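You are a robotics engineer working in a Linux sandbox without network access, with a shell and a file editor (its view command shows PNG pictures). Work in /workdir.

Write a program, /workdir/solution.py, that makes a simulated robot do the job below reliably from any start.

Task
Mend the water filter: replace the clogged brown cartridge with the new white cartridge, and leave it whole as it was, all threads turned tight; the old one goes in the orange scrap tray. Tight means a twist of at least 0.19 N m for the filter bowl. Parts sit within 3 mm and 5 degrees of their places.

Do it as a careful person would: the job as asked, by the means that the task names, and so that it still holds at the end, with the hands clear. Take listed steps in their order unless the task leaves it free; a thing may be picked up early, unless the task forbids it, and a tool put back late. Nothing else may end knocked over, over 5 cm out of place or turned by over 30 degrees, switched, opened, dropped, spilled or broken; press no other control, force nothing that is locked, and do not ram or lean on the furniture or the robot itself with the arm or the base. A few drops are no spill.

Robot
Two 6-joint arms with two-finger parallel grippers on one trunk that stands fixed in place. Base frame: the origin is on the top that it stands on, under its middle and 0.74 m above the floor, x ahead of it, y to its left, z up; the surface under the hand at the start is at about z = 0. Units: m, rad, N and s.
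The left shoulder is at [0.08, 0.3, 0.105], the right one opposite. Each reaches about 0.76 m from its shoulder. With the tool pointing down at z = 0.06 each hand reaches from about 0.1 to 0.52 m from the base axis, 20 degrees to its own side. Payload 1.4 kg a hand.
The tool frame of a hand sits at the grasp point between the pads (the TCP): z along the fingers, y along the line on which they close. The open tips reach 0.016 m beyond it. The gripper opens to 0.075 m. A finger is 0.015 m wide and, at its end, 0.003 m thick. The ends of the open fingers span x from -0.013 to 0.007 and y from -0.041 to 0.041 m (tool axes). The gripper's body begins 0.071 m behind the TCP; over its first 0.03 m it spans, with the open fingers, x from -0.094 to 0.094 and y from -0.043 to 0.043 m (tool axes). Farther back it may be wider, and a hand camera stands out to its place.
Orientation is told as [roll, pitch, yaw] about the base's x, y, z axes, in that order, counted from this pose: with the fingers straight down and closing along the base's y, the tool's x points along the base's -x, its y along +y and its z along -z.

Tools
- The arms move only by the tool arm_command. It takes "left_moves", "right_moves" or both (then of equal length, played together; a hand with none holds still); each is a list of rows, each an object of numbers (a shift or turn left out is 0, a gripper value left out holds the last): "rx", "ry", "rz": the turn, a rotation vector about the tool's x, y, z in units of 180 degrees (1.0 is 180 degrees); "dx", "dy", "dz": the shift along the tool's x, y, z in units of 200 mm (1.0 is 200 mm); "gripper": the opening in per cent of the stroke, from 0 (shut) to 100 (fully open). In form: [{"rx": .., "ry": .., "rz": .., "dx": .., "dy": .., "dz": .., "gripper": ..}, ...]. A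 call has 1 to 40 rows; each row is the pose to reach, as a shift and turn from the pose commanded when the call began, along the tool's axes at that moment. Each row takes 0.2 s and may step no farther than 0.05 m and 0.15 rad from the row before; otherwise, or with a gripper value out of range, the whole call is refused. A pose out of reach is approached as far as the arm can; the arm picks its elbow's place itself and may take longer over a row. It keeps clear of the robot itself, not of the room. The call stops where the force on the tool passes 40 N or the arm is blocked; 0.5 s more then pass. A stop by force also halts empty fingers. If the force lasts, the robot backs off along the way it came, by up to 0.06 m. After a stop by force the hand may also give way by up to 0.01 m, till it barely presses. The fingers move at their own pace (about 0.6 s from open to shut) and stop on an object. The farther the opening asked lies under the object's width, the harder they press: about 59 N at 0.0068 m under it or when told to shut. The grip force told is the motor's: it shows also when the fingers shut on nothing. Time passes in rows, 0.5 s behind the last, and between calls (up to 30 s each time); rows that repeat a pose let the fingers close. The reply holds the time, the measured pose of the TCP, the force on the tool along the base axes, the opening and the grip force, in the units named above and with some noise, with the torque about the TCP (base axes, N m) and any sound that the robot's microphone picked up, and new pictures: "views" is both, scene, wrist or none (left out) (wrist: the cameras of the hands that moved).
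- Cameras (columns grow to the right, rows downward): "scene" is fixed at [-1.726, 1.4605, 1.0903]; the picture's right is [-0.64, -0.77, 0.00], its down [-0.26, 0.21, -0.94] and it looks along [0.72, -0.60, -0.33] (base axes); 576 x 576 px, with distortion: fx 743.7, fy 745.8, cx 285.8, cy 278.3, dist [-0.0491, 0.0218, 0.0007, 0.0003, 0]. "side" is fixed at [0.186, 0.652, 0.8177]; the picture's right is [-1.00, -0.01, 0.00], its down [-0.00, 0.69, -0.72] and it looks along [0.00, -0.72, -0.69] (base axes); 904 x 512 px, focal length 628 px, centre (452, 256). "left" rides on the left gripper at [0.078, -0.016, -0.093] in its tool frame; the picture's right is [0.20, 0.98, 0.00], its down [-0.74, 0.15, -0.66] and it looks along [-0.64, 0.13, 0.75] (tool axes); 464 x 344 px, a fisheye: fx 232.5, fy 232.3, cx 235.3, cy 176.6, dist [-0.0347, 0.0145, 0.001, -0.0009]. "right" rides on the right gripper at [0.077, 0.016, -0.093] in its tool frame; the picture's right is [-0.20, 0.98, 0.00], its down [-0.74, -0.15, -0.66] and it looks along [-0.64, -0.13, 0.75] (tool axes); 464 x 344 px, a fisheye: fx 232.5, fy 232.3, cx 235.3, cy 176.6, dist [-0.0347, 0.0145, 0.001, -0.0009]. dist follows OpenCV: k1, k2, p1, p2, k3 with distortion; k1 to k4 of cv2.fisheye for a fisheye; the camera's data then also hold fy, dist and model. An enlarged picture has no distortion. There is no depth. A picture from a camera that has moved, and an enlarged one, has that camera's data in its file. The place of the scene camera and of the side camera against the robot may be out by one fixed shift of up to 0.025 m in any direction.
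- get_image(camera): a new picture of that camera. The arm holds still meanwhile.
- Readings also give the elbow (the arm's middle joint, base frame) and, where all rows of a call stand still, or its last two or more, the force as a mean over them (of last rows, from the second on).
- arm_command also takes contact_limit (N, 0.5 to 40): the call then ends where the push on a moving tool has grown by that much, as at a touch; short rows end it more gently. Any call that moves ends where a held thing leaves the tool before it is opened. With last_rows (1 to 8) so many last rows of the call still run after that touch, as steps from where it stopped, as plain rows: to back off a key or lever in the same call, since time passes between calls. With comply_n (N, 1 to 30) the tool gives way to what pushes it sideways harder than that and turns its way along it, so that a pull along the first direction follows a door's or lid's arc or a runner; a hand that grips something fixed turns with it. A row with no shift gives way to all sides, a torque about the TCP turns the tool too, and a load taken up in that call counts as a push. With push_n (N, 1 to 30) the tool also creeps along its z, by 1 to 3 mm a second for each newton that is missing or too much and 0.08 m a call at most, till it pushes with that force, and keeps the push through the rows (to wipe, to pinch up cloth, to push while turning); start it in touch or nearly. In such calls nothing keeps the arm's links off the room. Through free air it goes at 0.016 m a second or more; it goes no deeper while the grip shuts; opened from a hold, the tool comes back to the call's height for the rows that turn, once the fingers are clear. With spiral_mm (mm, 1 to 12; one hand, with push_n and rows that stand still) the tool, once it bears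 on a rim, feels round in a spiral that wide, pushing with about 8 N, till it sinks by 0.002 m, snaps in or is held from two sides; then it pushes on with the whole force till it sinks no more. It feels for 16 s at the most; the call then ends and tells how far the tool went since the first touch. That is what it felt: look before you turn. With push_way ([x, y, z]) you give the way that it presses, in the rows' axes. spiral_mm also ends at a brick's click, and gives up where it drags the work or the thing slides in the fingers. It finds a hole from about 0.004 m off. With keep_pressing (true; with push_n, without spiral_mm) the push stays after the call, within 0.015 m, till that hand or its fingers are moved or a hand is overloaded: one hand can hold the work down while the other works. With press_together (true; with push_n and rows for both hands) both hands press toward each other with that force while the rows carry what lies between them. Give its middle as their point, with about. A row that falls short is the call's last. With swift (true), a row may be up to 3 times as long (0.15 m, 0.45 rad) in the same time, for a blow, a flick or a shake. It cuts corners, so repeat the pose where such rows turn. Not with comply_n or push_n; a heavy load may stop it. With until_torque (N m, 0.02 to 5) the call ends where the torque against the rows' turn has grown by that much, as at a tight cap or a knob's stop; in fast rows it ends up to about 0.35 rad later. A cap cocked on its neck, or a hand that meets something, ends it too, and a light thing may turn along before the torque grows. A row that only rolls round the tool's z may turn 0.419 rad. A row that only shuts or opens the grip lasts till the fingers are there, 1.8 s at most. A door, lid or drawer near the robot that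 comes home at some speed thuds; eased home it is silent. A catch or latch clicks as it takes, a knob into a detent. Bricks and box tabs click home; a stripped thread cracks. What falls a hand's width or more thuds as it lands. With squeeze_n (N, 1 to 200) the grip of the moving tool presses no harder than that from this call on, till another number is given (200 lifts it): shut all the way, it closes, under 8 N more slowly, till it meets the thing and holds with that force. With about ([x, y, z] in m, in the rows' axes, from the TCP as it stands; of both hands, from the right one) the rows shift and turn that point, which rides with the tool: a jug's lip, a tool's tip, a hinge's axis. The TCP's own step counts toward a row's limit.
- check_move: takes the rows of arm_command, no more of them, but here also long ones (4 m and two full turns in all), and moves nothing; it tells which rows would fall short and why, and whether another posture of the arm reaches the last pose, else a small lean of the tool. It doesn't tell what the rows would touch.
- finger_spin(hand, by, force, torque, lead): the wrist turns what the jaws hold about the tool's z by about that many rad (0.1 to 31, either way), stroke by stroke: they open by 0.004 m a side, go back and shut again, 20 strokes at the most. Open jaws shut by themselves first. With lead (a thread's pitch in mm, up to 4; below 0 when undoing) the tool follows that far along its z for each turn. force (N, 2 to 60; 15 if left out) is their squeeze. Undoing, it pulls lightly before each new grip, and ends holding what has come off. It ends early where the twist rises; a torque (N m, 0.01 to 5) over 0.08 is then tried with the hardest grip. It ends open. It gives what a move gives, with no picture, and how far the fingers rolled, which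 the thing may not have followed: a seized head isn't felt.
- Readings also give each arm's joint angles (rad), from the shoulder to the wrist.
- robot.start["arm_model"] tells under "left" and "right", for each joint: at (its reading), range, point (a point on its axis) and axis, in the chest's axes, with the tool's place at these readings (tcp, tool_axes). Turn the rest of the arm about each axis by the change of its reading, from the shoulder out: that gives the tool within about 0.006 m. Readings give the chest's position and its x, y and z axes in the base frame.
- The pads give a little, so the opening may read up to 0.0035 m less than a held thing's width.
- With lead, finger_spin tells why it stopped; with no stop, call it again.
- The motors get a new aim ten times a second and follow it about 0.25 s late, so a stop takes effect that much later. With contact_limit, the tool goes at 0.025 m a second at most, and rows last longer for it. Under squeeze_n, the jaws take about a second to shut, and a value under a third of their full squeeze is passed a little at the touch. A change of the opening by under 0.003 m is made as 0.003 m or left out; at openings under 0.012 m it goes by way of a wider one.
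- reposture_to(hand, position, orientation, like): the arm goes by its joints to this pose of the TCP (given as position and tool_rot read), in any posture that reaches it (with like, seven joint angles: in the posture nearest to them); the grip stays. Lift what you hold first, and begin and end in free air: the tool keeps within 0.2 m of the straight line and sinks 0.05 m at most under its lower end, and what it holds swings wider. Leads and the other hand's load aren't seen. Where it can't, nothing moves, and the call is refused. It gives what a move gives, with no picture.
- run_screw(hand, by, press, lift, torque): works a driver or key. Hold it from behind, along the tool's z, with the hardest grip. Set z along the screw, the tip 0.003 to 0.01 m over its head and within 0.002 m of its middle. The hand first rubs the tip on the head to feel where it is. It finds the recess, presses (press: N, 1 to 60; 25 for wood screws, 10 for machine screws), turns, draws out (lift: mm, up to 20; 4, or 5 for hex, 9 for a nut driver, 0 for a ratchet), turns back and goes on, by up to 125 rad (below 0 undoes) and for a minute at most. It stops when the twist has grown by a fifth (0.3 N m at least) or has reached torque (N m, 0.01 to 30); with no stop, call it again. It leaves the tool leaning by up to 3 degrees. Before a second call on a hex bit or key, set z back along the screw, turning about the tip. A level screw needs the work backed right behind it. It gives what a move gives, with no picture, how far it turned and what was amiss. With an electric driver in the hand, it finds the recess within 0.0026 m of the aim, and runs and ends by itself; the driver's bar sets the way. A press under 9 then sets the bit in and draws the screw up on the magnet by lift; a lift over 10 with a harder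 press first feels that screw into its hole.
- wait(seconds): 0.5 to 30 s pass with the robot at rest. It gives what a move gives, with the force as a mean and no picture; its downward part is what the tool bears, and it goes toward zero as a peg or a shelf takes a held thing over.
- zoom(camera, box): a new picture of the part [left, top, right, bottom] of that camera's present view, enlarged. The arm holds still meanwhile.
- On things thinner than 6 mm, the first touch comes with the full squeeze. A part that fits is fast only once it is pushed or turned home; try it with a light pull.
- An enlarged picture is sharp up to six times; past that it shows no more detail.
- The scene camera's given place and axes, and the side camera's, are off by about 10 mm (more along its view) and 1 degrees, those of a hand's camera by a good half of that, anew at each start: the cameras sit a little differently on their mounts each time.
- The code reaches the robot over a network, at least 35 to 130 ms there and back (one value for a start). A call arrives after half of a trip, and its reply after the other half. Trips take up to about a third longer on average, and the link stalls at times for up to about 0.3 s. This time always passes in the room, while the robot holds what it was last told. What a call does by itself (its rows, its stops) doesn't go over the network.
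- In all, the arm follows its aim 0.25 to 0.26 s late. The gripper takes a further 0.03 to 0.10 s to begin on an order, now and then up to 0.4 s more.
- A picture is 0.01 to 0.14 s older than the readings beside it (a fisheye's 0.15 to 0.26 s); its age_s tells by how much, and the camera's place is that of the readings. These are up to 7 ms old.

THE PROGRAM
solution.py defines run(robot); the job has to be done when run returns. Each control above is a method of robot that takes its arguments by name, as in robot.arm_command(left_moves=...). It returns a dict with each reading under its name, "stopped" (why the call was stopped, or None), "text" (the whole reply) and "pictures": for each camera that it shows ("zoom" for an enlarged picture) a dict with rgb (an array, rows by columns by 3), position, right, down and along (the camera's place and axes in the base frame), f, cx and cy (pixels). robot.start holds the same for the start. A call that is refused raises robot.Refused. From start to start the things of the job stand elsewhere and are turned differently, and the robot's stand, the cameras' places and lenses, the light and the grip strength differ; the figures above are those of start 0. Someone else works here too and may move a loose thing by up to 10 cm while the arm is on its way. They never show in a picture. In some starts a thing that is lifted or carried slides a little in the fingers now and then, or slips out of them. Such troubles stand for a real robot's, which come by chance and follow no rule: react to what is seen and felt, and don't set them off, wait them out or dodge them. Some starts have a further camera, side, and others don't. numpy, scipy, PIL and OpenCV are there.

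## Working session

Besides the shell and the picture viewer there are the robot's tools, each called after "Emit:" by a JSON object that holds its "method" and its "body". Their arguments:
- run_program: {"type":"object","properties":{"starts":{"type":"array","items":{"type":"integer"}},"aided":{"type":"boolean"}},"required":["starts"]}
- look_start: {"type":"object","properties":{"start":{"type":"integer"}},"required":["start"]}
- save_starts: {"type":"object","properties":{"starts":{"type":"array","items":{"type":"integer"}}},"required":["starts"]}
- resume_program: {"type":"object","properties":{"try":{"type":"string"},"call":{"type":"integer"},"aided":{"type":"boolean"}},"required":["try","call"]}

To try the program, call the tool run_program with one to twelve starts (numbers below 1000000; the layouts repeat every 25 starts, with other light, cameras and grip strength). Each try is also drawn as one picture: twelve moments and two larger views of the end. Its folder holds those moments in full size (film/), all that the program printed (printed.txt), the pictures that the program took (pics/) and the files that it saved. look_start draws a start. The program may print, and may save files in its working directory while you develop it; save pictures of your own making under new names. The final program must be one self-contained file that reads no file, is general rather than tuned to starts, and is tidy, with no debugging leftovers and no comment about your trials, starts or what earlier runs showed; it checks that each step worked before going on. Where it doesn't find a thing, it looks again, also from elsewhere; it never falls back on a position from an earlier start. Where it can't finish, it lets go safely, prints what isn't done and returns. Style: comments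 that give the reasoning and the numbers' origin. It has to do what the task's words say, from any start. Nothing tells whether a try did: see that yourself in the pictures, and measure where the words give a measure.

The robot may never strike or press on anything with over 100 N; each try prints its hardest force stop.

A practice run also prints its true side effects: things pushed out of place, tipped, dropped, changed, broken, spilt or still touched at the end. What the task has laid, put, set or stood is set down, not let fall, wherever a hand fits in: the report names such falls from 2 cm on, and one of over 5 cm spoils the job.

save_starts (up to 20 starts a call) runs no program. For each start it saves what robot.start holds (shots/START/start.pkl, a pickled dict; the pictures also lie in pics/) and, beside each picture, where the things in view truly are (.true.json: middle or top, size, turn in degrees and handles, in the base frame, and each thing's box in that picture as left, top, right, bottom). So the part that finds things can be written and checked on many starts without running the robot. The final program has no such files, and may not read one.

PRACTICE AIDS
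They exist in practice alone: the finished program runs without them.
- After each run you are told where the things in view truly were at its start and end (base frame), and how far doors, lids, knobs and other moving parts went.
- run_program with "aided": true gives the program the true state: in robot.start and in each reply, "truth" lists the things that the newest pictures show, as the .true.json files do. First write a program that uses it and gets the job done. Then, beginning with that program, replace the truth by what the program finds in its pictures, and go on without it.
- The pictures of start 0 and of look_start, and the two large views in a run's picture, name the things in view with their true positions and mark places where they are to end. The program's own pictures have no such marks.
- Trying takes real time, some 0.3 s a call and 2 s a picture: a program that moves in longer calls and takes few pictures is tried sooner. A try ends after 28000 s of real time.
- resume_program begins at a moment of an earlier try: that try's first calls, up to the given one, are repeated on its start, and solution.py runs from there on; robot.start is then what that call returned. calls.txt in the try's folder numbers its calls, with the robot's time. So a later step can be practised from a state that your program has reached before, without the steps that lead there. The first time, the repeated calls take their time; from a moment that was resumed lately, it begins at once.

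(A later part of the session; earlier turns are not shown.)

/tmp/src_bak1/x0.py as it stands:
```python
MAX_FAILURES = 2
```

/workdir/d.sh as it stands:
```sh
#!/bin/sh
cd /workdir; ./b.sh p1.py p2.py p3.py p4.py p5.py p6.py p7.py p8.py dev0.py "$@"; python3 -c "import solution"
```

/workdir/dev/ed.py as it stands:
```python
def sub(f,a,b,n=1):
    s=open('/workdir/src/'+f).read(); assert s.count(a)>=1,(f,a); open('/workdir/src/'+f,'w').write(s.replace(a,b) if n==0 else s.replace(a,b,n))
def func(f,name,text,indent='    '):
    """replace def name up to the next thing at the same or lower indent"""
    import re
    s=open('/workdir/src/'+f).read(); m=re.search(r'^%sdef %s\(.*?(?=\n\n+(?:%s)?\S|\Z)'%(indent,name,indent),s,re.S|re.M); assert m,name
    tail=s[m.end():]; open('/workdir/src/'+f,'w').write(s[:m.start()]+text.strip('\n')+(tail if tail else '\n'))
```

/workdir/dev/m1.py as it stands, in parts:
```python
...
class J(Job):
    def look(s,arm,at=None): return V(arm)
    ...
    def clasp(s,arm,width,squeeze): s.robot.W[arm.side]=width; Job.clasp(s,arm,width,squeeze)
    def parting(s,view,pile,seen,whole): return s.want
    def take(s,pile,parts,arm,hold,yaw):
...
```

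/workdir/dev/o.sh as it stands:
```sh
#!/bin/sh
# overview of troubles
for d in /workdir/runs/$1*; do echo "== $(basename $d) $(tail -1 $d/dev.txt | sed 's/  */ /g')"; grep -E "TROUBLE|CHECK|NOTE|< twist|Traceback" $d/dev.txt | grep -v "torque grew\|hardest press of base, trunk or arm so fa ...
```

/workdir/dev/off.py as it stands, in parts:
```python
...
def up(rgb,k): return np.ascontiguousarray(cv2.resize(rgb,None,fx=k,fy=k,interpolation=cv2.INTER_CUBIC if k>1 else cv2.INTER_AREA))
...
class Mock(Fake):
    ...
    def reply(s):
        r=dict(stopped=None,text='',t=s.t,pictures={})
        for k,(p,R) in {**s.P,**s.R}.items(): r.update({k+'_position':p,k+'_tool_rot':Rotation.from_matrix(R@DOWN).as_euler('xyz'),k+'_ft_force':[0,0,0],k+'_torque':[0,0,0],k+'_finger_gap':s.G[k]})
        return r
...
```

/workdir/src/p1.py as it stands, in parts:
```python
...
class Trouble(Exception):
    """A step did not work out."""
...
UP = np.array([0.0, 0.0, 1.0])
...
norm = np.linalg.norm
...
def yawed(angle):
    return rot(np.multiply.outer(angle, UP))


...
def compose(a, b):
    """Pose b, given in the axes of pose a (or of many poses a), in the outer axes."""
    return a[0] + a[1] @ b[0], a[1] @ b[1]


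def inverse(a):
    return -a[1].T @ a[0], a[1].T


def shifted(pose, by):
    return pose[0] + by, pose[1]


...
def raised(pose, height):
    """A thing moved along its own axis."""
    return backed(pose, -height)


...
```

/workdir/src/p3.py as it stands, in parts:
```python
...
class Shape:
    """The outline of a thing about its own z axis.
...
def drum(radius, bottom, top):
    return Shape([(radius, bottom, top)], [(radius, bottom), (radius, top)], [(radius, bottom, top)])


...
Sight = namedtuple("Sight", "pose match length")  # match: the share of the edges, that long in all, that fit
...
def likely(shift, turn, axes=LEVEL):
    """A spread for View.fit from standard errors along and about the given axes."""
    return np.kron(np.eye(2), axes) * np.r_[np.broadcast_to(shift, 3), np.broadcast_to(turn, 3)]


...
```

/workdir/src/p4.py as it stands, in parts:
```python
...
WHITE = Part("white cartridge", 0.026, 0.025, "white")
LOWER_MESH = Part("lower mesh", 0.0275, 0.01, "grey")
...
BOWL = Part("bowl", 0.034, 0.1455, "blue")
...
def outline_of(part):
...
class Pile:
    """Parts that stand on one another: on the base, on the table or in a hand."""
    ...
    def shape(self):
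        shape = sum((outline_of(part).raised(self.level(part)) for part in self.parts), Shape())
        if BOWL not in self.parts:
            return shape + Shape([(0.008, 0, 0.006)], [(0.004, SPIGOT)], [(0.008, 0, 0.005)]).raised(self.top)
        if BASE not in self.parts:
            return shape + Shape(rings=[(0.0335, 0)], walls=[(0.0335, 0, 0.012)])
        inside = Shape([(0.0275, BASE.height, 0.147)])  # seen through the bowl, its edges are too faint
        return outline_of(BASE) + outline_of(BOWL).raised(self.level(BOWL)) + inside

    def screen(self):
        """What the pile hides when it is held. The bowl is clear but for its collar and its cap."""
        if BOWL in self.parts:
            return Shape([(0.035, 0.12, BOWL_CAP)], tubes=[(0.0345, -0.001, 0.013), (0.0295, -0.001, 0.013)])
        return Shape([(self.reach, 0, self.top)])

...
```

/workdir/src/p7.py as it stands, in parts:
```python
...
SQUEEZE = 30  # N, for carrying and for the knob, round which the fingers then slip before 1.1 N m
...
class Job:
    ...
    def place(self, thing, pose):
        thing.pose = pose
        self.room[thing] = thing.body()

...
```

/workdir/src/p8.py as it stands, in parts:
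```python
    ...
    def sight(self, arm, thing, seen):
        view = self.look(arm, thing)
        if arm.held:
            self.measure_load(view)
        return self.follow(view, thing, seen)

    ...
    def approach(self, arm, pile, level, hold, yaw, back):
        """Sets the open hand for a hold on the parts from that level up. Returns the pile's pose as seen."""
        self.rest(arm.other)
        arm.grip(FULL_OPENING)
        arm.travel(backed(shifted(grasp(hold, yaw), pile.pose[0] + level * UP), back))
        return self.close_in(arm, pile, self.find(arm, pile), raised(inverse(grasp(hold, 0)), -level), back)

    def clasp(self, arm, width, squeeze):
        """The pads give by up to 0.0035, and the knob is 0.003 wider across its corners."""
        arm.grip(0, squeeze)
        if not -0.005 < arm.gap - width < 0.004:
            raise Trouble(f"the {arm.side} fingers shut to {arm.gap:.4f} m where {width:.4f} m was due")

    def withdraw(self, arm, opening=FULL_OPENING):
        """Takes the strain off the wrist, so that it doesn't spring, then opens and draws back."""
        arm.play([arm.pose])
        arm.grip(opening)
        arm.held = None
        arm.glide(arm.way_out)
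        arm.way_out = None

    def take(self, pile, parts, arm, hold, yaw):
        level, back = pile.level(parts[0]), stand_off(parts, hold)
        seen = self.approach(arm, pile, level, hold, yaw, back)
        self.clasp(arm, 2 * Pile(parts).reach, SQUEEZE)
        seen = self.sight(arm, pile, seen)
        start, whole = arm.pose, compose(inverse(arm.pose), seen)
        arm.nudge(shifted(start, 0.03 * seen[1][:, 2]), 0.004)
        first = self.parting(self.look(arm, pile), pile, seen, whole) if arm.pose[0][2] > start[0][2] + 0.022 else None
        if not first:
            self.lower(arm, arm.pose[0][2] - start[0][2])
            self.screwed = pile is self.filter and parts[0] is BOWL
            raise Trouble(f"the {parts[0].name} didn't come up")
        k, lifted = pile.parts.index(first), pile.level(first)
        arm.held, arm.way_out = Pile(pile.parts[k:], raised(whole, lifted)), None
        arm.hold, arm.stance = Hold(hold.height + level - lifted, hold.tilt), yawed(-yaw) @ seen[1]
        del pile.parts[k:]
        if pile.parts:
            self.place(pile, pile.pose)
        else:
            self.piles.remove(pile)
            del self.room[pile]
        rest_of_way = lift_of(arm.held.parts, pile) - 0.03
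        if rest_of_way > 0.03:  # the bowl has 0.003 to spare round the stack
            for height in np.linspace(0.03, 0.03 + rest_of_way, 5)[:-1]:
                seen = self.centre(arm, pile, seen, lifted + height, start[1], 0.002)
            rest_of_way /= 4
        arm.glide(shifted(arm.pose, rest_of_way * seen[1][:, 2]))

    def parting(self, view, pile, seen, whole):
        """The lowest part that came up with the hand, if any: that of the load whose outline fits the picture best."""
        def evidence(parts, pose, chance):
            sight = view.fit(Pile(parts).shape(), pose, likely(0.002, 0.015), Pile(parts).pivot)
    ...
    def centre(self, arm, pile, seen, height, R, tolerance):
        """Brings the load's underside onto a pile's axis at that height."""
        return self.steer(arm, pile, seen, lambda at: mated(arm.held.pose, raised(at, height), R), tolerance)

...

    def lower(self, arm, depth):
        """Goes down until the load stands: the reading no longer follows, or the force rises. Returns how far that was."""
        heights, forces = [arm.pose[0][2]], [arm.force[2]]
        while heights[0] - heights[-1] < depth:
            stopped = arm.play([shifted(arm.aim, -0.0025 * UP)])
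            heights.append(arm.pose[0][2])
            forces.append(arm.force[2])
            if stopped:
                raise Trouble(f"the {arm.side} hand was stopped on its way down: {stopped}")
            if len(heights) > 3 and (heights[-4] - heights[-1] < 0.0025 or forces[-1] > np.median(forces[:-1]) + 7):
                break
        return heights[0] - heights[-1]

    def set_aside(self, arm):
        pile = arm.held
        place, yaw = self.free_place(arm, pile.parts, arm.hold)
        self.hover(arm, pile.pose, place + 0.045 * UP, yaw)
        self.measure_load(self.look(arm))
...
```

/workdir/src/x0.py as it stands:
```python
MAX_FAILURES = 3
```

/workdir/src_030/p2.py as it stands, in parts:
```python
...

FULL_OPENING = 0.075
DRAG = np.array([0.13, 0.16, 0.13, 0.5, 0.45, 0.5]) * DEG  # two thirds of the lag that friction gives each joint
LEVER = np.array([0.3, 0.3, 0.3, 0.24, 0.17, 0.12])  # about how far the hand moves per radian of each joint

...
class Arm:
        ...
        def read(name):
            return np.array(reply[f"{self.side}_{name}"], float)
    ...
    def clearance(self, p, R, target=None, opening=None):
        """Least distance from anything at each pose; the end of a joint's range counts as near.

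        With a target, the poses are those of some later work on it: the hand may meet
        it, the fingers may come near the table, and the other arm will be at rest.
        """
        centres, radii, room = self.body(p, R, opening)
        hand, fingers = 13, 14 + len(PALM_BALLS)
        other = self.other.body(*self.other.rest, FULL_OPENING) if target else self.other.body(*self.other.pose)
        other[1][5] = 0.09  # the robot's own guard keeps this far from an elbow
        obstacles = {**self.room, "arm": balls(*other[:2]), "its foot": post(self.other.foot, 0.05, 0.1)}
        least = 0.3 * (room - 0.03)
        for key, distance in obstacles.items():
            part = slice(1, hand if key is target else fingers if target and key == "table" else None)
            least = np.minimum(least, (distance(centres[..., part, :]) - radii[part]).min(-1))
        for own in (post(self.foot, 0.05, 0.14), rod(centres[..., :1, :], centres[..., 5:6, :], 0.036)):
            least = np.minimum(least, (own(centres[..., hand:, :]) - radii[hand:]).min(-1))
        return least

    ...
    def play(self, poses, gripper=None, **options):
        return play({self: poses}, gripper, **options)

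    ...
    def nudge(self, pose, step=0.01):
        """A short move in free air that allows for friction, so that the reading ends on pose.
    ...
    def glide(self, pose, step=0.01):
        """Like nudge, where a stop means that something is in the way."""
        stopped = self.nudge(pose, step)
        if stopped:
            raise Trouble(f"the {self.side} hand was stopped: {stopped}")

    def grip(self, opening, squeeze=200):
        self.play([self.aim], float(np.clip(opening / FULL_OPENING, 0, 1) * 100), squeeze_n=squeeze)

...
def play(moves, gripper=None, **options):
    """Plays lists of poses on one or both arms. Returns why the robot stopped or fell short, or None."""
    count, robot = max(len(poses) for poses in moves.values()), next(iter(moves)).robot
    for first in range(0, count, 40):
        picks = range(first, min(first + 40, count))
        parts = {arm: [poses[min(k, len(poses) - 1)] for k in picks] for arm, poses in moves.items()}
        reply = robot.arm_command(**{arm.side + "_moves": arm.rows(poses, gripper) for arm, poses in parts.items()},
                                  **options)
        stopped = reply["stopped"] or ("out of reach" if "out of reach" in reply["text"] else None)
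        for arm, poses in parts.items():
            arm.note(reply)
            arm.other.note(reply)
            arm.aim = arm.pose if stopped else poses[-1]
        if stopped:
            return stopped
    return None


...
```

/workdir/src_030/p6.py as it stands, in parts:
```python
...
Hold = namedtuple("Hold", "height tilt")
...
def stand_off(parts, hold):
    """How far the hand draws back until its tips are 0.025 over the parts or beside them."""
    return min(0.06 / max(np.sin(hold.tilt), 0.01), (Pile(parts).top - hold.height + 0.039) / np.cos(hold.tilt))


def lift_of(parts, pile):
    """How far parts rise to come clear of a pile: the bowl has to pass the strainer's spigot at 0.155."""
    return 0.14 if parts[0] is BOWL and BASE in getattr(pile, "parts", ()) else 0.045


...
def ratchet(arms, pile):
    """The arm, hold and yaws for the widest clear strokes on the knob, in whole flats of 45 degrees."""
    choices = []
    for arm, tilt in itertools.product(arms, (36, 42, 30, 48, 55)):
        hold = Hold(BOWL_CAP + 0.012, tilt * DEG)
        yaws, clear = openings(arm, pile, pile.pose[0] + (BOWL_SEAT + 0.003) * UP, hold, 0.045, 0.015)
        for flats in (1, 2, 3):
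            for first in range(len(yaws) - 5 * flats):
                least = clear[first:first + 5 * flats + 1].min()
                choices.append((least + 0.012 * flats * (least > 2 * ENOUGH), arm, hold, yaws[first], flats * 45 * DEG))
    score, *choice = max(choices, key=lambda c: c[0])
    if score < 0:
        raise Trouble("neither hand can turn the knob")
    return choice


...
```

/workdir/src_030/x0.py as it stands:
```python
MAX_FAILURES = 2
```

```bash
cd /workdir && cp -r src src_031 && cat > /tmp/e.py <<'EOF'
exec(open('/workdir/dev/ed.py').read())
# 1
sub('p4.py','''        shape = sum((outline_of(part).raised(self.level(part)) for part in self.parts), Shape())
        if BOWL not in self.parts:
''','''        shape = sum((outline_of(part).raised(self.level(part)) for part in self.parts), Shape())
        if self.parts == [WHITE]:  # the shade round its foot makes it look this wide
            shape = drum(0.0268, 0, WHITE.height)
        if BOWL not in self.parts:
''')
# 2
func('p8.py','take','''
    def take(self, pile, parts, arm, hold, yaw):
        """Grips parts, lifts them clear of their pile, and sees what has come up."""
        level, back, lift = pile.level(parts[0]), stand_off(parts, hold), lift_of(parts, pile)
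        seen = self.approach(arm, pile, level, hold, yaw, back)
        self.clasp(arm, 2 * Pile(parts).reach, SQUEEZE)
        seen = self.sight(arm, pile, seen)
        start, whole = arm.pose, compose(inverse(arm.pose), seen)
        heights = np.linspace(0, lift, int(lift / 0.028) + 1)[1:]  # the bowl has only 0.003 to spare round the stack
        arm.nudge(shifted(start, heights[0] * seen[1][:, 2]), 0.004)
        risen = arm.pose[0][2] - start[0][2]
        load = risen > 0.7 * heights[0] and self.parting(self.look(arm, pile), pile, parts, seen, whole)
        if not load:
            if arm.gap > Pile(parts).reach:
                self.lower(arm, risen)
            self.screwed = pile is self.filter and parts[0] is BOWL
            raise Trouble(f"the {parts[0].name} didn't come up")
        lifted = pile.level(load[0])
        arm.held, arm.way_out = Pile(load, raised(whole, lifted)), None
        arm.hold, arm.stance = Hold(hold.height + level - lifted, hold.tilt), yawed(-yaw) @ seen[1]
        del pile.parts[-len(load):]
        if pile.parts:
            self.place(pile, pile.pose)
        else:
            self.piles.remove(pile)
            del self.room[pile]
        for height in heights[:-1]:
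            seen = self.centre(arm, pile, seen, lifted + height, start[1], 0.002)
        if len(heights) > 1:
            arm.glide(shifted(arm.pose, heights[0] * seen[1][:, 2]))
''')
func('p8.py','parting','''
    def parting(self, view, pile, parts, seen, whole):
        """What came up and sits well in the hand: the parts meant, a mesh without its cartridge, or None.

        Each reading of the picture counts by the length of edge that it explains beyond chance, which gives 0.45.
        """
        def fit(some, pose, spread):
            return view.fit(Pile(some).shape(), pose, spread, Pile(some).pivot) if some else Sight(pose, 0, 0)

        def score(*sights):
            return sum((sight.match - 0.45) * sight.length for sight in sights)

        screens, choices = view.screens, [(score(fit(pile.parts, seen, likely(0.002, 0.015))), None)]
        for load in [parts] + [[LOWER_MESH]] * (parts[1:] == [LOWER_MESH]):
            view.screens = screens
            came = fit(load, compose(view.tool, raised(whole, pile.level(load[0]))), likely(0.002, 0.015))
            view.screens = screens + [(Pile(load).screen(), came.pose)]
            stayed = fit(pile.parts[:-len(load)], seen, likely(0.005, 0.08))
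            choices.append((score(came, stayed), load if came.match > 0.55 else None))
        return max(choices, key=lambda choice: choice[0])[1]
''')
# 3
func('p8.py','lower','''
    def lower(self, arm, depth):
        """Goes down until the load stands, and returns how far that was.

        Then the reading no longer follows, or the force rises. In free air the lag changes by under 0.005.
        """
        heights, forces, lag = [arm.pose[0][2]], [arm.force[2]], arm.pose[0] - arm.aim[0]
        while heights[0] - heights[-1] < depth and norm(arm.pose[0] - arm.aim[0] - lag) < 0.007:
            stopped = arm.play([shifted(arm.aim, -0.0025 * UP)])
            heights.append(arm.pose[0][2])
            forces.append(arm.force[2])
            if stopped:
                raise Trouble(f"the {arm.side} hand was stopped on its way down: {stopped}")
            if len(heights) > 3 and (heights[-4] - heights[-1] < 0.0025 or forces[-1] > np.median(forces[:-1]) + 7):
                break
        return heights[0] - heights[-1]
''')
# 4
sub('p6.py','hold, 0.045, 0.015)','hold, 0.06, 0.015)')
sub('p2.py','least = 0.3 * (room - 0.03)','least = 0.15 * (room - 0.03)')
sub('p8.py','''        arm.held = None
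        arm.glide(arm.way_out)
        arm.way_out = None
''','''        arm.held = None
        arm.back_out()
''')
sub('p8.py','''                arm.glide(arm.way_out)
                arm.way_out = None
''','''                arm.back_out()
''')
sub('p2.py','''    def grip(self, opening''','''    def back_out(self):
        """Draws back from the work, as far as the joints allow."""
        way_out, self.way_out = self.way_out, None
        stopped = self.nudge(way_out)
        if stopped and stopped != OUT_OF_REACH:
            raise Trouble(f"the {self.side} hand was stopped as it drew back: {stopped}")

    def grip(self, opening''')
sub('p2.py','''("out of reach" if "out of reach" in reply["text"] else None)''','''(OUT_OF_REACH if OUT_OF_REACH in reply["text"] else None)''')
sub('p2.py','''FULL_OPENING = 0.075
''','''FULL_OPENING = 0.075
OUT_OF_REACH = "out of reach"  # the robot's words for a row that fell short
''')
EOF
python3 /tmp/e.py && sed -i 's/def parting(s,view,pile,seen,whole): return s.want/def parting(s,view,pile,parts,seen,whole): return parts/' dev/m1.py && python3 -c "
import numpy as np
for lift in (0.045,0.14): print(np.linspace(0, lift, int(lift / 0.028) + 1)[1:])" && time sh dev/all.sh
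```

```text
[0.045]
[0.028 0.056 0.084 0.112 0.14 ]
0 OK 515 240 14 l bowl t52; (0.29,0.05); l resin t30; (0.41,0.16); r white t0; (0.15,0.08); r brown t10; (0.18,-0.00); l brown t10; r white t10; l resin t30; l bowl t52; l tight -90
1 OK 414 211 10 r bowl t37; (0.46,-0.48); r resin t30; (0.57,-0.37); r brown t10; r white t10; r resin t30; r bowl t37; r tight -90
2 OK 427 209 7 r bowl t37; (0.04,0.14); r resin t30; (0.32,-0.00); r brown t10; r white t25; r resin t30; r bowl t37; r tight -90
3 OK 517 286 13 r bowl t60; (0.43,-0.12); r resin t42; (0.38,-0.31); l white t25; (0.10,0.47); l brown t10; l white t10; r resin t42; r bowl t52; r tight -45
4 OK 481 272 5 r bowl t45; (0.49,-0.14); r resin t30; (0.41,-0.34); l brown t10; l white t10; r resin t30; r bowl t45; r tight -45
5 OK 518 288 30 r bowl t45; (0.27,-0.31); r resin t30; (0.43,-0.34); l white t25; (0.24,0.36); l brown t10; l white t10; r resin t30; r bowl t45; r tight -45
6 OK 488 275 6 l bowl t37; (0.27,0.25); l resin t30; (0.38,0.36); l brown t10; r white t25; l resin t30; l bowl t45; l tight -45
7 OK 527 292 11 l bowl t37; (0.27,0.22); l resin t30; (0.43,0.22); r white t25; (0.15,0.14); l brown t10; r white t25; l resin t30; l bowl t37; l tight -45
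8 OK 481 273 5 r bowl t45; (0.46,-0.12); r resin t30; (0.49,-0.28); l brown t10; l white t10; r resin t30; r bowl t45; r tight -45
9 OK 498 274 10 r bowl t60; (0.41,-0.03); r resin t42; (0.43,-0.20); l brown t10; r white t36; r resin t42; r bowl t52; r tight -45
10 OK 489 273 10 r bowl t45; (0.38,-0.28); r resin t30; (0.24,-0.45); l brown t10; l white t10; r resin t30; r bowl t45; r tight -45
11 OK 507 284 8 r bowl t45; (0.29,-0.26); r resin t30; (0.46,-0.28); l white t25; (0.24,0.39); l brown t10; l white t10; r resin t30; r bowl t45; r tight -45
12 OK 498 275 7 r bowl t45; (0.32,-0.31); r resin t30; (0.49,-0.26); l brown t10; r white t25; r resin t30; r bowl t45; r tight -45
13 OK 524 288 21 l bowl t37; (0.27,0.36); l resin t30; (0.46,0.33); r white t0; (0.01,0.14); l brown t10; l white t25; l resin t30; l bowl t37; l tight -45
14 OK 513 241 17 l bowl t52; (0.27,0.14); l resin t30; (0.43,0.16); r white t25; (0.15,0.02); r brown t10; (0.10,0.11); l brown t10; r white t10; l resin t30; l bowl t52; l tight -90
15 OK 483 275 7 r bowl t45; (0.38,-0.12); r resin t30; (0.41,-0.28); l brown t10; l white t10; r resin t30; r bowl t45; r tight -45
16 OK 523 294 8 l bowl t37; (0.27,0.14); l resin t30; (0.41,0.22); r white t10; (0.29,-0.00); l brown t10; r white t10; l resin t30; l bowl t37; l tight -45
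17 OK 540 292 31 l bowl t37; (0.29,0.28); l resin t30; (0.46,0.30); r white t0; (0.15,0.11); l brown t10; r white t10; l resin t30; l bowl t37; l tight -45
18 OK 533 287 45 l bowl t37; (0.24,0.42); l resin t30; (0.41,0.47); r white t10; (0.13,-0.14); l brown t10; r white t10; l resin t30; l bowl t37; l tight -45
19 OK 581 301 46 r bowl t60; (0.35,-0.28); r resin t42; (0.32,-0.45); r white t0; (0.07,-0.48); l brown t10; (0.15,0.05); r lower t10; r white t36; r resin t42; r bowl t52; r tight -45
20 OK 489 274 11 r bowl t60; (0.46,-0.12); r resin t42; (0.41,-0.31); l brown t10; l white t10; r resin t42; r bowl t52; r tight -45
21 OK 509 287 8 r bowl t45; (0.38,-0.12); r resin t30; (0.41,-0.28); l white t25; (0.21,0.39); l brown t10; l white t10; r resin t30; r bowl t45; r tight -45
22 OK 500 272 14 r bowl t60; (0.38,-0.17); r resin t42; (0.38,-0.34); l brown t10; r white t36; r resin t42; r bowl t52; r tight -45
23 OK 495 275 7 r bowl t45; (0.46,-0.20); r resin t30; (0.29,-0.40); l brown t10; r white t25; r resin t30; r bowl t45; r tight -45
24 OK 481 273 5 r bowl t45; (0.41,-0.12); r resin t30; (0.38,-0.31); l brown t10; l white t10; r resin t30; r bowl t45; r tight -45
real	3m40.123s
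user	5m54.742s
sys	0m0.783s
```

```bash
cd /workdir && ./d.sh x0.py
```

```text
(no output)
```

Emit:
{"method": "run_program", "body": {"starts": [41,67,74,44,51,75,78,81,82,89,93,94], "aided": true}}

```text
start 41: the program ran to its end; ended at 1105 s after 854 calls; force stops 0; side effects: none; picture: runs/032_start41/film.png
truly, at the start (base frame, m): white cartridge middle [0.06, -0.147, 0.016], turned -34.0 degrees; mesh screen middle [0.165, -0.07, 0.076], turned -90.0 degrees; resin cartridge middle [0.165, -0.07, 0.093], turned -90.0 degrees; mesh screen middle [0.165, -0.07, 0.111], turned -90.0 degrees; carbon cartridge middle [0.165, -0.07, 0.128], turned -90.0 degrees; top strainer middle [0.165, -0.07, 0.146], turned -90.0 degrees; filter bowl middle [0.165, -0.07, 0.107], turned -90.0 degrees; clogged brown cartridge middle [0.165, -0.07, 0.058], turned -90.0 degrees; orange scrap tray top [0.204, -0.241, 0.004], turned -71.0 degrees; orange scrap tray middle [0.204, -0.241, 0.014], turned -71.0 degrees; filter leaflet middle [0.452, -0.164, 0.133], turned -102.0 degrees
truly, at the end (base frame, m): 
Planning anew: the white cartridge stands 0.034 m from where it was seen.
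Done: the filter is whole and tight, and the brown cartridge is in the tray.

start 67: the program ran to its end; ended at 543 s after 404 calls; force stops 0; side effects: none; picture: runs/032_start67/film.png
truly, at the start (base frame, m): white cartridge middle [0.018, -0.152, 0.016], turned 46.0 degrees; mesh screen middle [0.165, -0.07, 0.076], turned -90.0 degrees; resin cartridge middle [0.165, -0.07, 0.093], turned -90.0 degrees; mesh screen middle [0.165, -0.07, 0.111], turned -90.0 degrees; carbon cartridge middle [0.165, -0.07, 0.128], turned -90.0 degrees; top strainer middle [0.165, -0.07, 0.146], turned -90.0 degrees; filter bowl middle [0.165, -0.07, 0.107], turned -90.0 degrees; clogged brown cartridge middle [0.165, -0.07, 0.058], turned -90.0 degrees; orange scrap tray top [0.287, -0.374, 0.004], turned -82.0 degrees; orange scrap tray middle [0.287, -0.374, 0.014], turned -82.0 degrees; filter leaflet middle [0.4, -0.07, 0.133], turned -86.0 degrees
truly, at the end (base frame, m): white cartridge middle [0.018, -0.152, 0.016], turned 46.0 degrees; mesh screen middle [0.166, -0.07, 0.076], turned -90.0 degrees; resin cartridge middle [0.465, 0.304, 0.016], turned -42.0 degrees; mesh screen middle [0.465, 0.304, 0.034], turned -42.0 degrees; carbon cartridge middle [0.465, 0.304, 0.051], turned -42.0 degrees; top strainer middle [0.465, 0.304, 0.069], turned -42.0 degrees; filter bowl middle [0.291, 0.271, 0.073], turned 33.0 degrees; clogged brown cartridge middle [0.166, -0.07, 0.058], turned -90.0 degrees; orange scrap tray top [0.287, -0.374, 0.004], turned -82.0 degrees; orange scrap tray middle [0.287, -0.374, 0.014], turned -82.0 degrees
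Trying again: the right hand was stopped: out of reach.
Trying again: the right hand was stopped: out of reach.
Trying again: the right hand was stopped: out of reach.
Not done, since the right hand was stopped: out of reach: the brown cartridge isn't in the tray; the filter lacks the white cartridge, resin cartridge, upper mesh, carbon cartridge, strainer, bowl.

start 74: the program ran to its end; ended at 1033 s after 857 calls; force stops 0; side effects: none; picture: runs/032_start74/film.png
truly, at the start (base frame, m): white cartridge middle [0.188, -0.045, 0.016], turned 95.0 degrees; mesh screen middle [0.165, 0.13, 0.076], turned -90.0 degrees; resin cartridge middle [0.165, 0.13, 0.093], turned -90.0 degrees; mesh screen middle [0.165, 0.13, 0.111], turned -90.0 degrees; carbon cartridge middle [0.165, 0.13, 0.128], turned -90.0 degrees; top strainer middle [0.165, 0.13, 0.146], turned -90.0 degrees; filter bowl middle [0.165, 0.13, 0.107], turned -90.0 degrees; clogged brown cartridge middle [0.165, 0.13, 0.058], turned -90.0 degrees; orange scrap tray top [0.208, -0.185, 0.004], turned -93.0 degrees; filter leaflet middle [0.482, 0.259, 0.133], turned -85.0 degrees; orange scrap tray middle [0.208, -0.185, 0.014], turned -93.0 degrees
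truly, at the end (base frame, m): white cartridge middle [0.165, 0.13, 0.058], turned 106.0 degrees; mesh screen middle [0.165, 0.13, 0.076], turned -89.0 degrees; resin cartridge middle [0.165, 0.129, 0.093], turned -90.0 degrees; mesh screen middle [0.165, 0.129, 0.111], turned -90.0 degrees; carbon cartridge middle [0.166, 0.13, 0.128], turned -89.0 degrees; top strainer middle [0.166, 0.13, 0.146], turned -89.0 degrees; filter bowl middle [0.165, 0.13, 0.107], turned -157.0 degrees; clogged brown cartridge middle [0.21, -0.187, 0.02], turned 43.0 degrees; orange scrap tray top [0.208, -0.185, 0.004], turned -93.0 degrees; filter leaflet middle [0.482, 0.259, 0.133], turned -85.0 degrees; orange scrap tray middle [0.208, -0.185, 0.014], turned -93.0 degrees
Done: the filter is whole and tight, and the brown cartridge is in the tray.

start 44: the program ran to its end; ended at 1057 s after 881 calls; force stops 0; side effects: none; picture: runs/032_start44/film.png
truly, at the start (base frame, m): white cartridge middle [0.024, 0.098, 0.016], turned 114.0 degrees; mesh screen middle [0.165, 0.23, 0.076], turned -90.0 degrees; resin cartridge middle [0.165, 0.229, 0.093], turned -91.0 degrees; mesh screen middle [0.166, 0.229, 0.111], turned -91.0 degrees; carbon cartridge middle [0.166, 0.228, 0.128], turned -94.0 degrees; top strainer middle [0.166, 0.229, 0.146], turned -93.0 degrees; filter bowl middle [0.165, 0.23, 0.107], turned -87.0 degrees; clogged brown cartridge middle [0.165, 0.23, 0.058], turned -90.0 degrees; orange scrap tray top [0.159, -0.108, 0.004], turned -93.0 degrees; filter leaflet middle [0.393, 0.096, 0.133], turned -103.0 degrees; orange scrap tray middle [0.159, -0.108, 0.014], turned -93.0 degrees
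truly, at the end (base frame, m): white cartridge middle [0.164, 0.229, 0.058], turned 155.0 degrees; mesh screen middle [0.165, 0.229, 0.076], turned -88.0 degrees; resin cartridge middle [0.164, 0.23, 0.093], turned -99.0 degrees; mesh screen middle [0.164, 0.229, 0.111], turned -99.0 degrees; carbon cartridge middle [0.164, 0.229, 0.128], turned -102.0 degrees; top strainer middle [0.164, 0.23, 0.146], turned -101.0 degrees; filter bowl middle [0.165, 0.23, 0.107], turned -38.0 degrees; clogged brown cartridge middle [0.159, -0.106, 0.02], turned 156.0 degrees; orange scrap tray top [0.159, -0.108, 0.004], turned -93.0 degrees; filter leaflet middle [0.393, 0.096, 0.133], turned -103.0 degrees
Done: the filter is whole and tight, and the brown cartridge is in the tray.

start 51: the program ran to its end; ended at 821 s after 662 calls; force stops 0; side effects: none; picture: runs/032_start51/film.png
truly, at the start (base frame, m): white cartridge middle [0.218, -0.14, 0.016], turned -98.0 degrees; mesh screen middle [0.4, -0.279, 0.076], turned 135.0 degrees; resin cartridge middle [0.4, -0.279, 0.093], turned 135.0 degrees; mesh screen middle [0.4, -0.279, 0.111], turned 135.0 degrees; carbon cartridge middle [0.4, -0.279, 0.128], turned 135.0 degrees; top strainer middle [0.4, -0.279, 0.146], turned 135.0 degrees; filter bowl middle [0.4, -0.279, 0.107], turned 135.0 degrees; clogged brown cartridge middle [0.4, -0.279, 0.058], turned 135.0 degrees; orange scrap tray top [0.38, -0.028, 0.004], turned -41.0 degrees; filter leaflet middle [0.243, -0.589, 0.133], turned 131.0 degrees; orange scrap tray middle [0.38, -0.028, 0.014], turned -41.0 degrees
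truly, at the end (base frame, m): white cartridge middle [0.4, -0.279, 0.058], turned -139.0 degrees; mesh screen middle [0.399, -0.279, 0.076], turned 133.0 degrees; resin cartridge middle [0.399, -0.279, 0.093], turned 134.0 degrees; mesh screen middle [0.399, -0.279, 0.111], turned 134.0 degrees; carbon cartridge middle [0.399, -0.279, 0.128], turned 134.0 degrees; top strainer middle [0.399, -0.279, 0.146], turned 134.0 degrees; filter bowl middle [0.4, -0.279, 0.107], turned -170.0 degrees; clogged brown cartridge middle [0.372, -0.021, 0.02], turned -177.0 degrees; orange scrap tray top [0.38, -0.028, 0.004], turned -41.0 degrees; filter leaflet middle [0.243, -0.589, 0.133], turned 131.0 degrees
Trying again: the resin cartridge didn't come up.
Done: the filter is whole and tight, and the brown cartridge is in the tray.

start 75: the program ran to its end; ended at 1095 s after 865 calls; force stops 0; side effects: none; picture: runs/032_start75/film.png
truly, at the start (base frame, m): white cartridge middle [0.204, -0.325, 0.016], turned 175.0 degrees; mesh screen middle [0.165, -0.17, 0.076], turned -90.0 degrees; resin cartridge middle [0.165, -0.17, 0.093], turned -90.0 degrees; mesh screen middle [0.165, -0.17, 0.111], turned -90.0 degrees; carbon cartridge middle [0.165, -0.17, 0.128], turned -90.0 degrees; top strainer middle [0.165, -0.17, 0.146], turned -90.0 degrees; filter bowl middle [0.165, -0.17, 0.107], turned -90.0 degrees; clogged brown cartridge middle [0.165, -0.17, 0.058], turned -90.0 degrees; orange scrap tray top [0.141, -0.47, 0.004], turned -70.0 degrees; filter leaflet middle [0.425, -0.291, 0.133], turned -81.0 degrees; orange scrap tray middle [0.141, -0.47, 0.014], turned -70.0 degrees
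truly, at the end (base frame, m): white cartridge middle [0.165, -0.169, 0.058], turned -94.0 degrees; mesh screen middle [0.165, -0.17, 0.076], turned -35.0 degrees; resin cartridge middle [0.165, -0.17, 0.093], turned -88.0 degrees; mesh screen middle [0.165, -0.17, 0.111], turned -88.0 degrees; carbon cartridge middle [0.165, -0.17, 0.128], turned -88.0 degrees; top strainer middle [0.165, -0.17, 0.146], turned -88.0 degrees; filter bowl middle [0.165, -0.17, 0.107], turned -88.0 degrees; clogged brown cartridge middle [0.138, -0.469, 0.02], turned -141.0 degrees; orange scrap tray top [0.141, -0.47, 0.004], turned -70.0 degrees; filter leaflet middle [0.425, -0.291, 0.133], turned -81.0 degrees; orange scrap tray middle [0.141, -0.47, 0.014], turned -70.0 degrees
Done: the filter is whole and tight, and the brown cartridge is in the tray.

start 78: the program ran to its end; ended at 508 s after 411 calls; force stops 0; side effects: none; picture: runs/032_start78/film.png
truly, at the start (base frame, m): white cartridge middle [0.021, 0.09, 0.016], turned 175.0 degrees; mesh screen middle [0.165, 0.23, 0.076], turned -90.0 degrees; resin cartridge middle [0.165, 0.229, 0.093], turned -91.0 degrees; mesh screen middle [0.166, 0.229, 0.111], turned -91.0 degrees; carbon cartridge middle [0.166, 0.228, 0.128], turned -94.0 degrees; top strainer middle [0.166, 0.229, 0.146], turned -93.0 degrees; filter bowl middle [0.165, 0.23, 0.107], turned -87.0 degrees; clogged brown cartridge middle [0.165, 0.23, 0.058], turned -90.0 degrees; filter leaflet middle [0.417, 0.342, 0.133], turned -70.0 degrees; orange scrap tray middle [0.219, -0.097, 0.014], turned -112.0 degrees
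truly, at the end (base frame, m): white cartridge middle [0.021, 0.09, 0.016], turned 175.0 degrees; mesh screen middle [0.166, 0.229, 0.076], turned -89.0 degrees; resin cartridge middle [0.462, 0.004, 0.016], turned -140.0 degrees; mesh screen middle [0.462, 0.003, 0.034], turned -140.0 degrees; carbon cartridge middle [0.462, 0.004, 0.051], turned -142.0 degrees; top strainer middle [0.462, 0.005, 0.069], turned -142.0 degrees; filter bowl middle [0.377, -0.192, 0.073], turned -122.0 degrees; clogged brown cartridge middle [0.166, 0.229, 0.058], turned -88.0 degrees; filter leaflet middle [0.417, 0.342, 0.133], turned -70.0 degrees
Trying again: the left arm was stopped on its way: out of reach.
Trying again: the left arm finds no clear way.
Trying again: the left arm finds no clear way.
Not done, since the left arm finds no clear way: the brown cartridge isn't in the tray; the filter lacks the white cartridge, resin cartridge, upper mesh, carbon cartridge, strainer, bowl.

start 81: the program ran to its end; ended at 940 s after 743 calls; force stops 0; side effects: none; picture: runs/032_start81/film.png
truly, at the start (base frame, m): white cartridge middle [0.07, -0.084, 0.016], turned 20.0 degrees; mesh screen middle [0.165, 0.03, 0.076], turned -90.0 degrees; resin cartridge middle [0.165, 0.03, 0.093], turned -90.0 degrees; mesh screen middle [0.165, 0.03, 0.111], turned -90.0 degrees; carbon cartridge middle [0.165, 0.03, 0.128], turned -90.0 degrees; top strainer middle [0.165, 0.03, 0.146], turned -90.0 degrees; filter bowl middle [0.165, 0.03, 0.107], turned -90.0 degrees; clogged brown cartridge middle [0.165, 0.03, 0.058], turned -90.0 degrees; orange scrap tray top [0.249, -0.182, 0.004], turned 90.0 degrees; orange scrap tray middle [0.249, -0.182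, 0.014], turned 90.0 degrees; filter leaflet middle [0.503, -0.001, 0.133], turned -94.0 degrees
truly, at the end (base frame, m): white cartridge middle [0.165, 0.031, 0.058], turned -21.0 degrees; mesh screen middle [0.165, 0.03, 0.076], turned -146.0 degrees; resin cartridge middle [0.165, 0.031, 0.093], turned -95.0 degrees; mesh screen middle [0.165, 0.031, 0.111], turned -96.0 degrees; carbon cartridge middle [0.164, 0.031, 0.128], turned -96.0 degrees; top strainer middle [0.164, 0.031, 0.146], turned -96.0 degrees; filter bowl middle [0.165, 0.03, 0.107], turned -20.0 degrees; clogged brown cartridge middle [0.25, -0.183, 0.02], turned 43.0 degrees; orange scrap tray top [0.249, -0.182, 0.004], turned 90.0 degrees; orange scrap tray middle [0.249, -0.182, 0.014], turned 90.0 degrees
Done: the filter is whole and tight, and the brown cartridge is in the tray.

start 82: the program ran to its end; ended at 1129 s after 832 calls; force stops 0; side effects: none; picture: runs/032_start82/film.png
truly, at the start (base frame, m): white cartridge middle [0.03, -0.14, 0.016], turned -74.0 degrees; mesh screen middle [0.165, -0.07, 0.076], turned -90.0 degrees; resin cartridge middle [0.165, -0.07, 0.093], turned -90.0 degrees; mesh screen middle [0.165, -0.07, 0.111], turned -90.0 degrees; carbon cartridge middle [0.165, -0.07, 0.128], turned -90.0 degrees; top strainer middle [0.165, -0.07, 0.146], turned -90.0 degrees; filter bowl middle [0.165, -0.07, 0.107], turned -90.0 degrees; clogged brown cartridge middle [0.165, -0.07, 0.058], turned -90.0 degrees; orange scrap tray top [0.222, -0.35, 0.004], turned -62.0 degrees; orange scrap tray middle [0.222, -0.35, 0.014], turned -62.0 degrees; filter leaflet middle [0.432, -0.135, 0.133], turned -89.0 degrees
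truly, at the end (base frame, m): white cartridge middle [0.165, -0.069, 0.058], turned -141.0 degrees; mesh screen middle [0.165, -0.07, 0.076], turned -83.0 degrees; resin cartridge middle [0.165, -0.07, 0.093], turned -78.0 degrees; mesh screen middle [0.165, -0.07, 0.111], turned -77.0 degrees; carbon cartridge middle [0.164, -0.07, 0.128], turned -52.0 degrees; top strainer middle [0.164, -0.07, 0.146], turned -52.0 degrees; filter bowl middle [0.165, -0.07, 0.107], turned -36.0 degrees; clogged brown cartridge middle [0.226, -0.352, 0.02], turned -40.0 degrees; orange scrap tray top [0.222, -0.35, 0.004], turned -62.0 degrees; orange scrap tray middle [0.222, -0.35, 0.014], turned -62.0 degrees; filter leaflet middle [0.432, -0.135, 0.133], turned -89.0 degrees
Planning anew: the scrap tray stands 0.027 m from where it was seen.
Planning anew: the white cartridge wasn't in sight.
Planning anew: the white cartridge stands 0.033 m from where it was seen.
Done: the filter is whole and tight, and the brown cartridge is in the tray.

start 89: the program ran to its end; ended at 999 s after 762 calls; force stops 0; side effects: none; picture: runs/032_start89/film.png
truly, at the start (base frame, m): white cartridge middle [0.233, -0.359, 0.016], turned 84.0 degrees; mesh screen middle [0.165, -0.17, 0.076], turned -90.0 degrees; resin cartridge middle [0.165, -0.17, 0.093], turned -90.0 degrees; mesh screen middle [0.165, -0.17, 0.111], turned -90.0 degrees; carbon cartridge middle [0.165, -0.17, 0.128], turned -90.0 degrees; top strainer middle [0.165, -0.17, 0.146], turned -90.0 degrees; filter bowl middle [0.165, -0.17, 0.107], turned -90.0 degrees; clogged brown cartridge middle [0.165, -0.17, 0.058], turned -90.0 degrees; orange scrap tray top [0.083, -0.521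, 0.004], turned -91.0 degrees; filter leaflet middle [0.42, -0.194, 0.133], turned -78.0 degrees; orange scrap tray middle [0.083, -0.521, 0.014], turned -91.0 degrees
truly, at the end (base frame, m): 
Done: the filter is whole and tight, and the brown cartridge is in the tray.

start 93: the program ran to its end; ended at 976 s after 768 calls; force stops 0; side effects: none; picture: runs/032_start93/film.png
truly, at the start (base frame, m): white cartridge middle [0.0, -0.151, 0.016], turned 143.0 degrees; mesh screen middle [0.165, 0.03, 0.076], turned -90.0 degrees; resin cartridge middle [0.165, 0.03, 0.093], turned -90.0 degrees; mesh screen middle [0.165, 0.03, 0.111], turned -90.0 degrees; carbon cartridge middle [0.165, 0.03, 0.128], turned -90.0 degrees; top strainer middle [0.165, 0.03, 0.146], turned -90.0 degrees; filter bowl middle [0.165, 0.03, 0.107], turned -90.0 degrees; clogged brown cartridge middle [0.165, 0.03, 0.058], turned -90.0 degrees; orange scrap tray top [0.259, -0.26, 0.004], turned -57.0 degrees; orange scrap tray middle [0.259, -0.26, 0.014], turned -57.0 degrees; filter leaflet middle [0.424, 0.112, 0.133], turned -74.0 degrees
truly, at the end (base frame, m): white cartridge middle [0.165, 0.03, 0.058], turned 91.0 degrees; mesh screen middle [0.165, 0.029, 0.076], turned -90.0 degrees; resin cartridge middle [0.164, 0.03, 0.093], turned -89.0 degrees; mesh screen middle [0.164, 0.03, 0.111], turned -89.0 degrees; carbon cartridge middle [0.164, 0.03, 0.128], turned -89.0 degrees; top strainer middle [0.164, 0.03, 0.146], turned -89.0 degrees; filter bowl middle [0.165, 0.03, 0.107], turned -77.0 degrees; clogged brown cartridge middle [0.262, -0.26, 0.02], turned 30.0 degrees; orange scrap tray top [0.259, -0.26, 0.004],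 turned -57.0 degrees; orange scrap tray middle [0.259, -0.26, 0.014], turned -57.0 degrees; filter leaflet middle [0.424, 0.112, 0.133], turned -74.0 degrees
Planning anew: the white cartridge stands 0.060 m from where it was seen.
Planning anew: the white cartridge stands 0.036 m from where it was seen.
Done: the filter is whole and tight, and the brown cartridge is in the tray.

start 94: the program ran to its end; ended at 1108 s after 989 calls; force stops 0; side effects: none; picture: runs/032_start94/film.png
truly, at the start (base frame, m): white cartridge middle [0.024, 0.098, 0.016], turned 114.0 degrees; mesh screen middle [0.165, 0.23, 0.076], turned -90.0 degrees; resin cartridge middle [0.165, 0.229, 0.093], turned -91.0 degrees; mesh screen middle [0.166, 0.229, 0.111], turned -91.0 degrees; carbon cartridge middle [0.166, 0.228, 0.128], turned -94.0 degrees; top strainer middle [0.166, 0.229, 0.146], turned -93.0 degrees; filter bowl middle [0.165, 0.23, 0.107], turned -87.0 degrees; clogged brown cartridge middle [0.165, 0.23, 0.058], turned -90.0 degrees; orange scrap tray top [0.159, -0.108, 0.004], turned -93.0 degrees; filter leaflet middle [0.393, 0.096, 0.133], turned -103.0 degrees; orange scrap tray middle [0.159, -0.108, 0.014], turned -93.0 degrees
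truly, at the end (base frame, m): white cartridge middle [0.165, 0.23, 0.058], turned 144.0 degrees; mesh screen middle [0.164, 0.23, 0.076], turned -88.0 degrees; resin cartridge middle [0.164, 0.231, 0.093], turned -103.0 degrees; mesh screen middle [0.165, 0.23, 0.111], turned -103.0 degrees; carbon cartridge middle [0.164, 0.23, 0.128], turned -103.0 degrees; top strainer middle [0.164, 0.231, 0.146], turned -103.0 degrees; filter bowl middle [0.165, 0.23, 0.107], turned -66.0 degrees; clogged brown cartridge middle [0.159, -0.105, 0.02], turned 155.0 degrees; orange scrap tray top [0.159, -0.108, 0.004], turned -93.0 degrees; filter leaflet middle [0.393, 0.096, 0.133], turned -103.0 degrees
Done: the filter is whole and tight, and the brown cartridge is in the tray.
```

```bash
cd /workdir && sh dev/o.sh 032 220 12
```

```text
== 032_start41  854 1104.9 END real 1291 cpu 55
 388 531.5 ! TROUBLE the white cartridge stands 0.034 m from where it was seen
 849 1094.5 < twist 0.4377
== 032_start44  881 1056.5 END real 1338 cpu 61
 1 3.7 NOTE None ['head pan, tilt: [0.265, 1.133]']
 3 8.1 NOTE None ['head pan, tilt: [0.265, 1.133]']
 6 12.4 NOTE None ['head pan, tilt: [0.265, 1.133]']
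 9 20.7 NOTE None ['head pan, tilt: [0.265, 1.133]']
 12 24.8 NOTE None ['head pan, tilt: [0.265, 1.133]']
 15 29.0 NOTE None ['head pan, tilt: [0.265, 1.133]']
 18 37.8 NOTE None ['head pan, tilt: [0.265, 1.133]']
 21 42.5 NOTE None ['head pan, tilt: [0.265, 1.133]']
 23 47.7 NOTE None ['head pan, tilt: [0.265, 1.133]']
 26 51.9 NOTE None ['head pan, tilt: [0.265, 1.133]']
 29 60.7 NOTE None ['head pan, tilt: [0.265, 1.133]']
 32 65.2 NOTE None ['head pan, tilt: [0.265, 1.133]']
== 032_start51  662 821.2 END real 1064 cpu 44
 444 532.7 ! TROUBLE the resin cartridge didn't come up
 657 814.0 < twist 0.6470
== 032_start67  404 542.5 END real 657 cpu 33
 345 469.1 NOTE None ["right hand out of reach, approached as far as the arm can: row 3 (row 3: the arm would meet the robot's body; short by 0.009 m and 0.0 rad)"]
 345 469.1 ! TROUBLE the right hand was stopped: out of reach
 361 490.2 NOTE None ["right hand out of reach, approached as far as the arm can: row 1 (row 1: the arm would meet the robot's body; short by 0.004 m and 0.017 rad)"]
 361 490.2 ! TROUBLE the right hand was stopped: out of reach
 377 510.0 NOTE None ["right hand out of reach, approached as far as the arm can: row 1 (row 1: the arm would meet the robot's body; short by 0.006 m and 0.017 rad)"]
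 377 510.0 ! TROUBLE the right hand was stopped: out of reach
 399 532.0 NOTE None ["right hand out of reach, approached as far as the arm can: row 2 (row 2: the arm would meet the robot's body; short by 0.003 m and 0.017 rad)"]
 399 532.0 ! TROUBLE the right hand was stopped: out of reach
 402 534.9 NOTE None ["right hand out of reach, approached as far as the arm can: row 3 (row 3: the arm would meet the robot's body; short by 0.01 m and 0.0 rad)"]
== 032_start74  857 1032.8 END real 1263 cpu 43
 852 1022.2 < twist 0.4569
== 032_start75  865 1095.0 END real 1333 cpu 56
 860 1084.1 < twist 0.4387
== 032_start78  411 507.8 END real 626 cpu 32
 395 485.5 CHECK left hand would fall short: row 30 (row 30: the arm would meet the robot's body; short by 0.005 m and 0.017 rad; no clear posture reaches the last pose from here; it does with the tool turned by [0.262, 
 397 495.2 NOTE None ["left hand out of reach, approached as far as the arm can: row 29 (row 29: the arm would meet the robot's body; short by 0.004 m and 0.017 rad)"]
 397 495.2 ! TROUBLE the left arm was stopped on its way: out of reach
 399 496.1 CHECK left hand would fall short: row 1, 2 (row 1: the arm would meet the robot's body; short by 0.009 m and 0.122 rad; no clear posture reaches the last pose from here; it does with the tool turned by [0.262,
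 400 496.1 CHECK left hand would fall short: row 1, 2 (row 1: the arm would meet the robot's body; short by 0.009 m and 0.122 rad; no clear posture reaches the last pose from here; it does with the tool turned by [0.262,
 401 496.1 CHECK left hand would fall short: row 1, 2 (row 1: the arm would meet the robot's body; short by 0.009 m and 0.122 rad; no clear posture reaches the last pose from here; it does with the tool turned by [0.262,
 401 496.1 ! TROUBLE the left arm finds no clear way
 403 497.6 CHECK left hand would fall short: row 1, 2 (row 1: the arm would meet the robot's body; short by 0.009 m and 0.122 rad; no clear posture reaches the last pose from here; it does with the tool turned by [0.262,
 404 497.6 CHECK left hand would fall short: row 1, 2 (row 1: the arm would meet the robot's body; short by 0.009 m and 0.122 rad; no clear posture reaches the last pose from here; it does with the tool turned by [0.262,
 405 497.6 CHECK left hand would fall short: row 1, 2 (row 1: the arm would meet the robot's body; short by 0.009 m and 0.122 rad; no clear posture reaches the last pose from here; it does with the tool turned by [0.262,
 405 497.6 ! TROUBLE the left arm finds no clear way
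 407 499.0 CHECK left hand would fall short: row 1, 2 (row 1: the arm would meet the robot's body; short by 0.009 m and 0.122 rad; no clear posture reaches the last pose from here; it does with the tool turned by [0.262,
== 032_start81  743 940.1 END real 1135 cpu 42
 738 930.7 < twist 0.4370
== 032_start82  832 1129.0 END real 1312 cpu 55
 420 582.2 ! TROUBLE the scrap tray stands 0.027 m from where it was seen
 461 645.1 ! TROUBLE the white cartridge wasn't in sight
 464 652.1 ! TROUBLE the white cartridge stands 0.033 m from where it was seen
 827 1118.2 < twist 0.4459
== 032_start89  762 998.5 END real 1252 cpu 59
 757 986.7 < twist 0.4383
== 032_start93  768 975.8 END real 1215 cpu 59
 335 441.0 ! TROUBLE the white cartridge stands 0.060 m from where it was seen
 405 528.4 ! TROUBLE the white cartridge stands 0.036 m from where it was seen
 763 966.4 < twist 0.4512
== 032_start94  989 1107.7 END real 1419 cpu 68
 984 1094.8 < twist 0.4404
```

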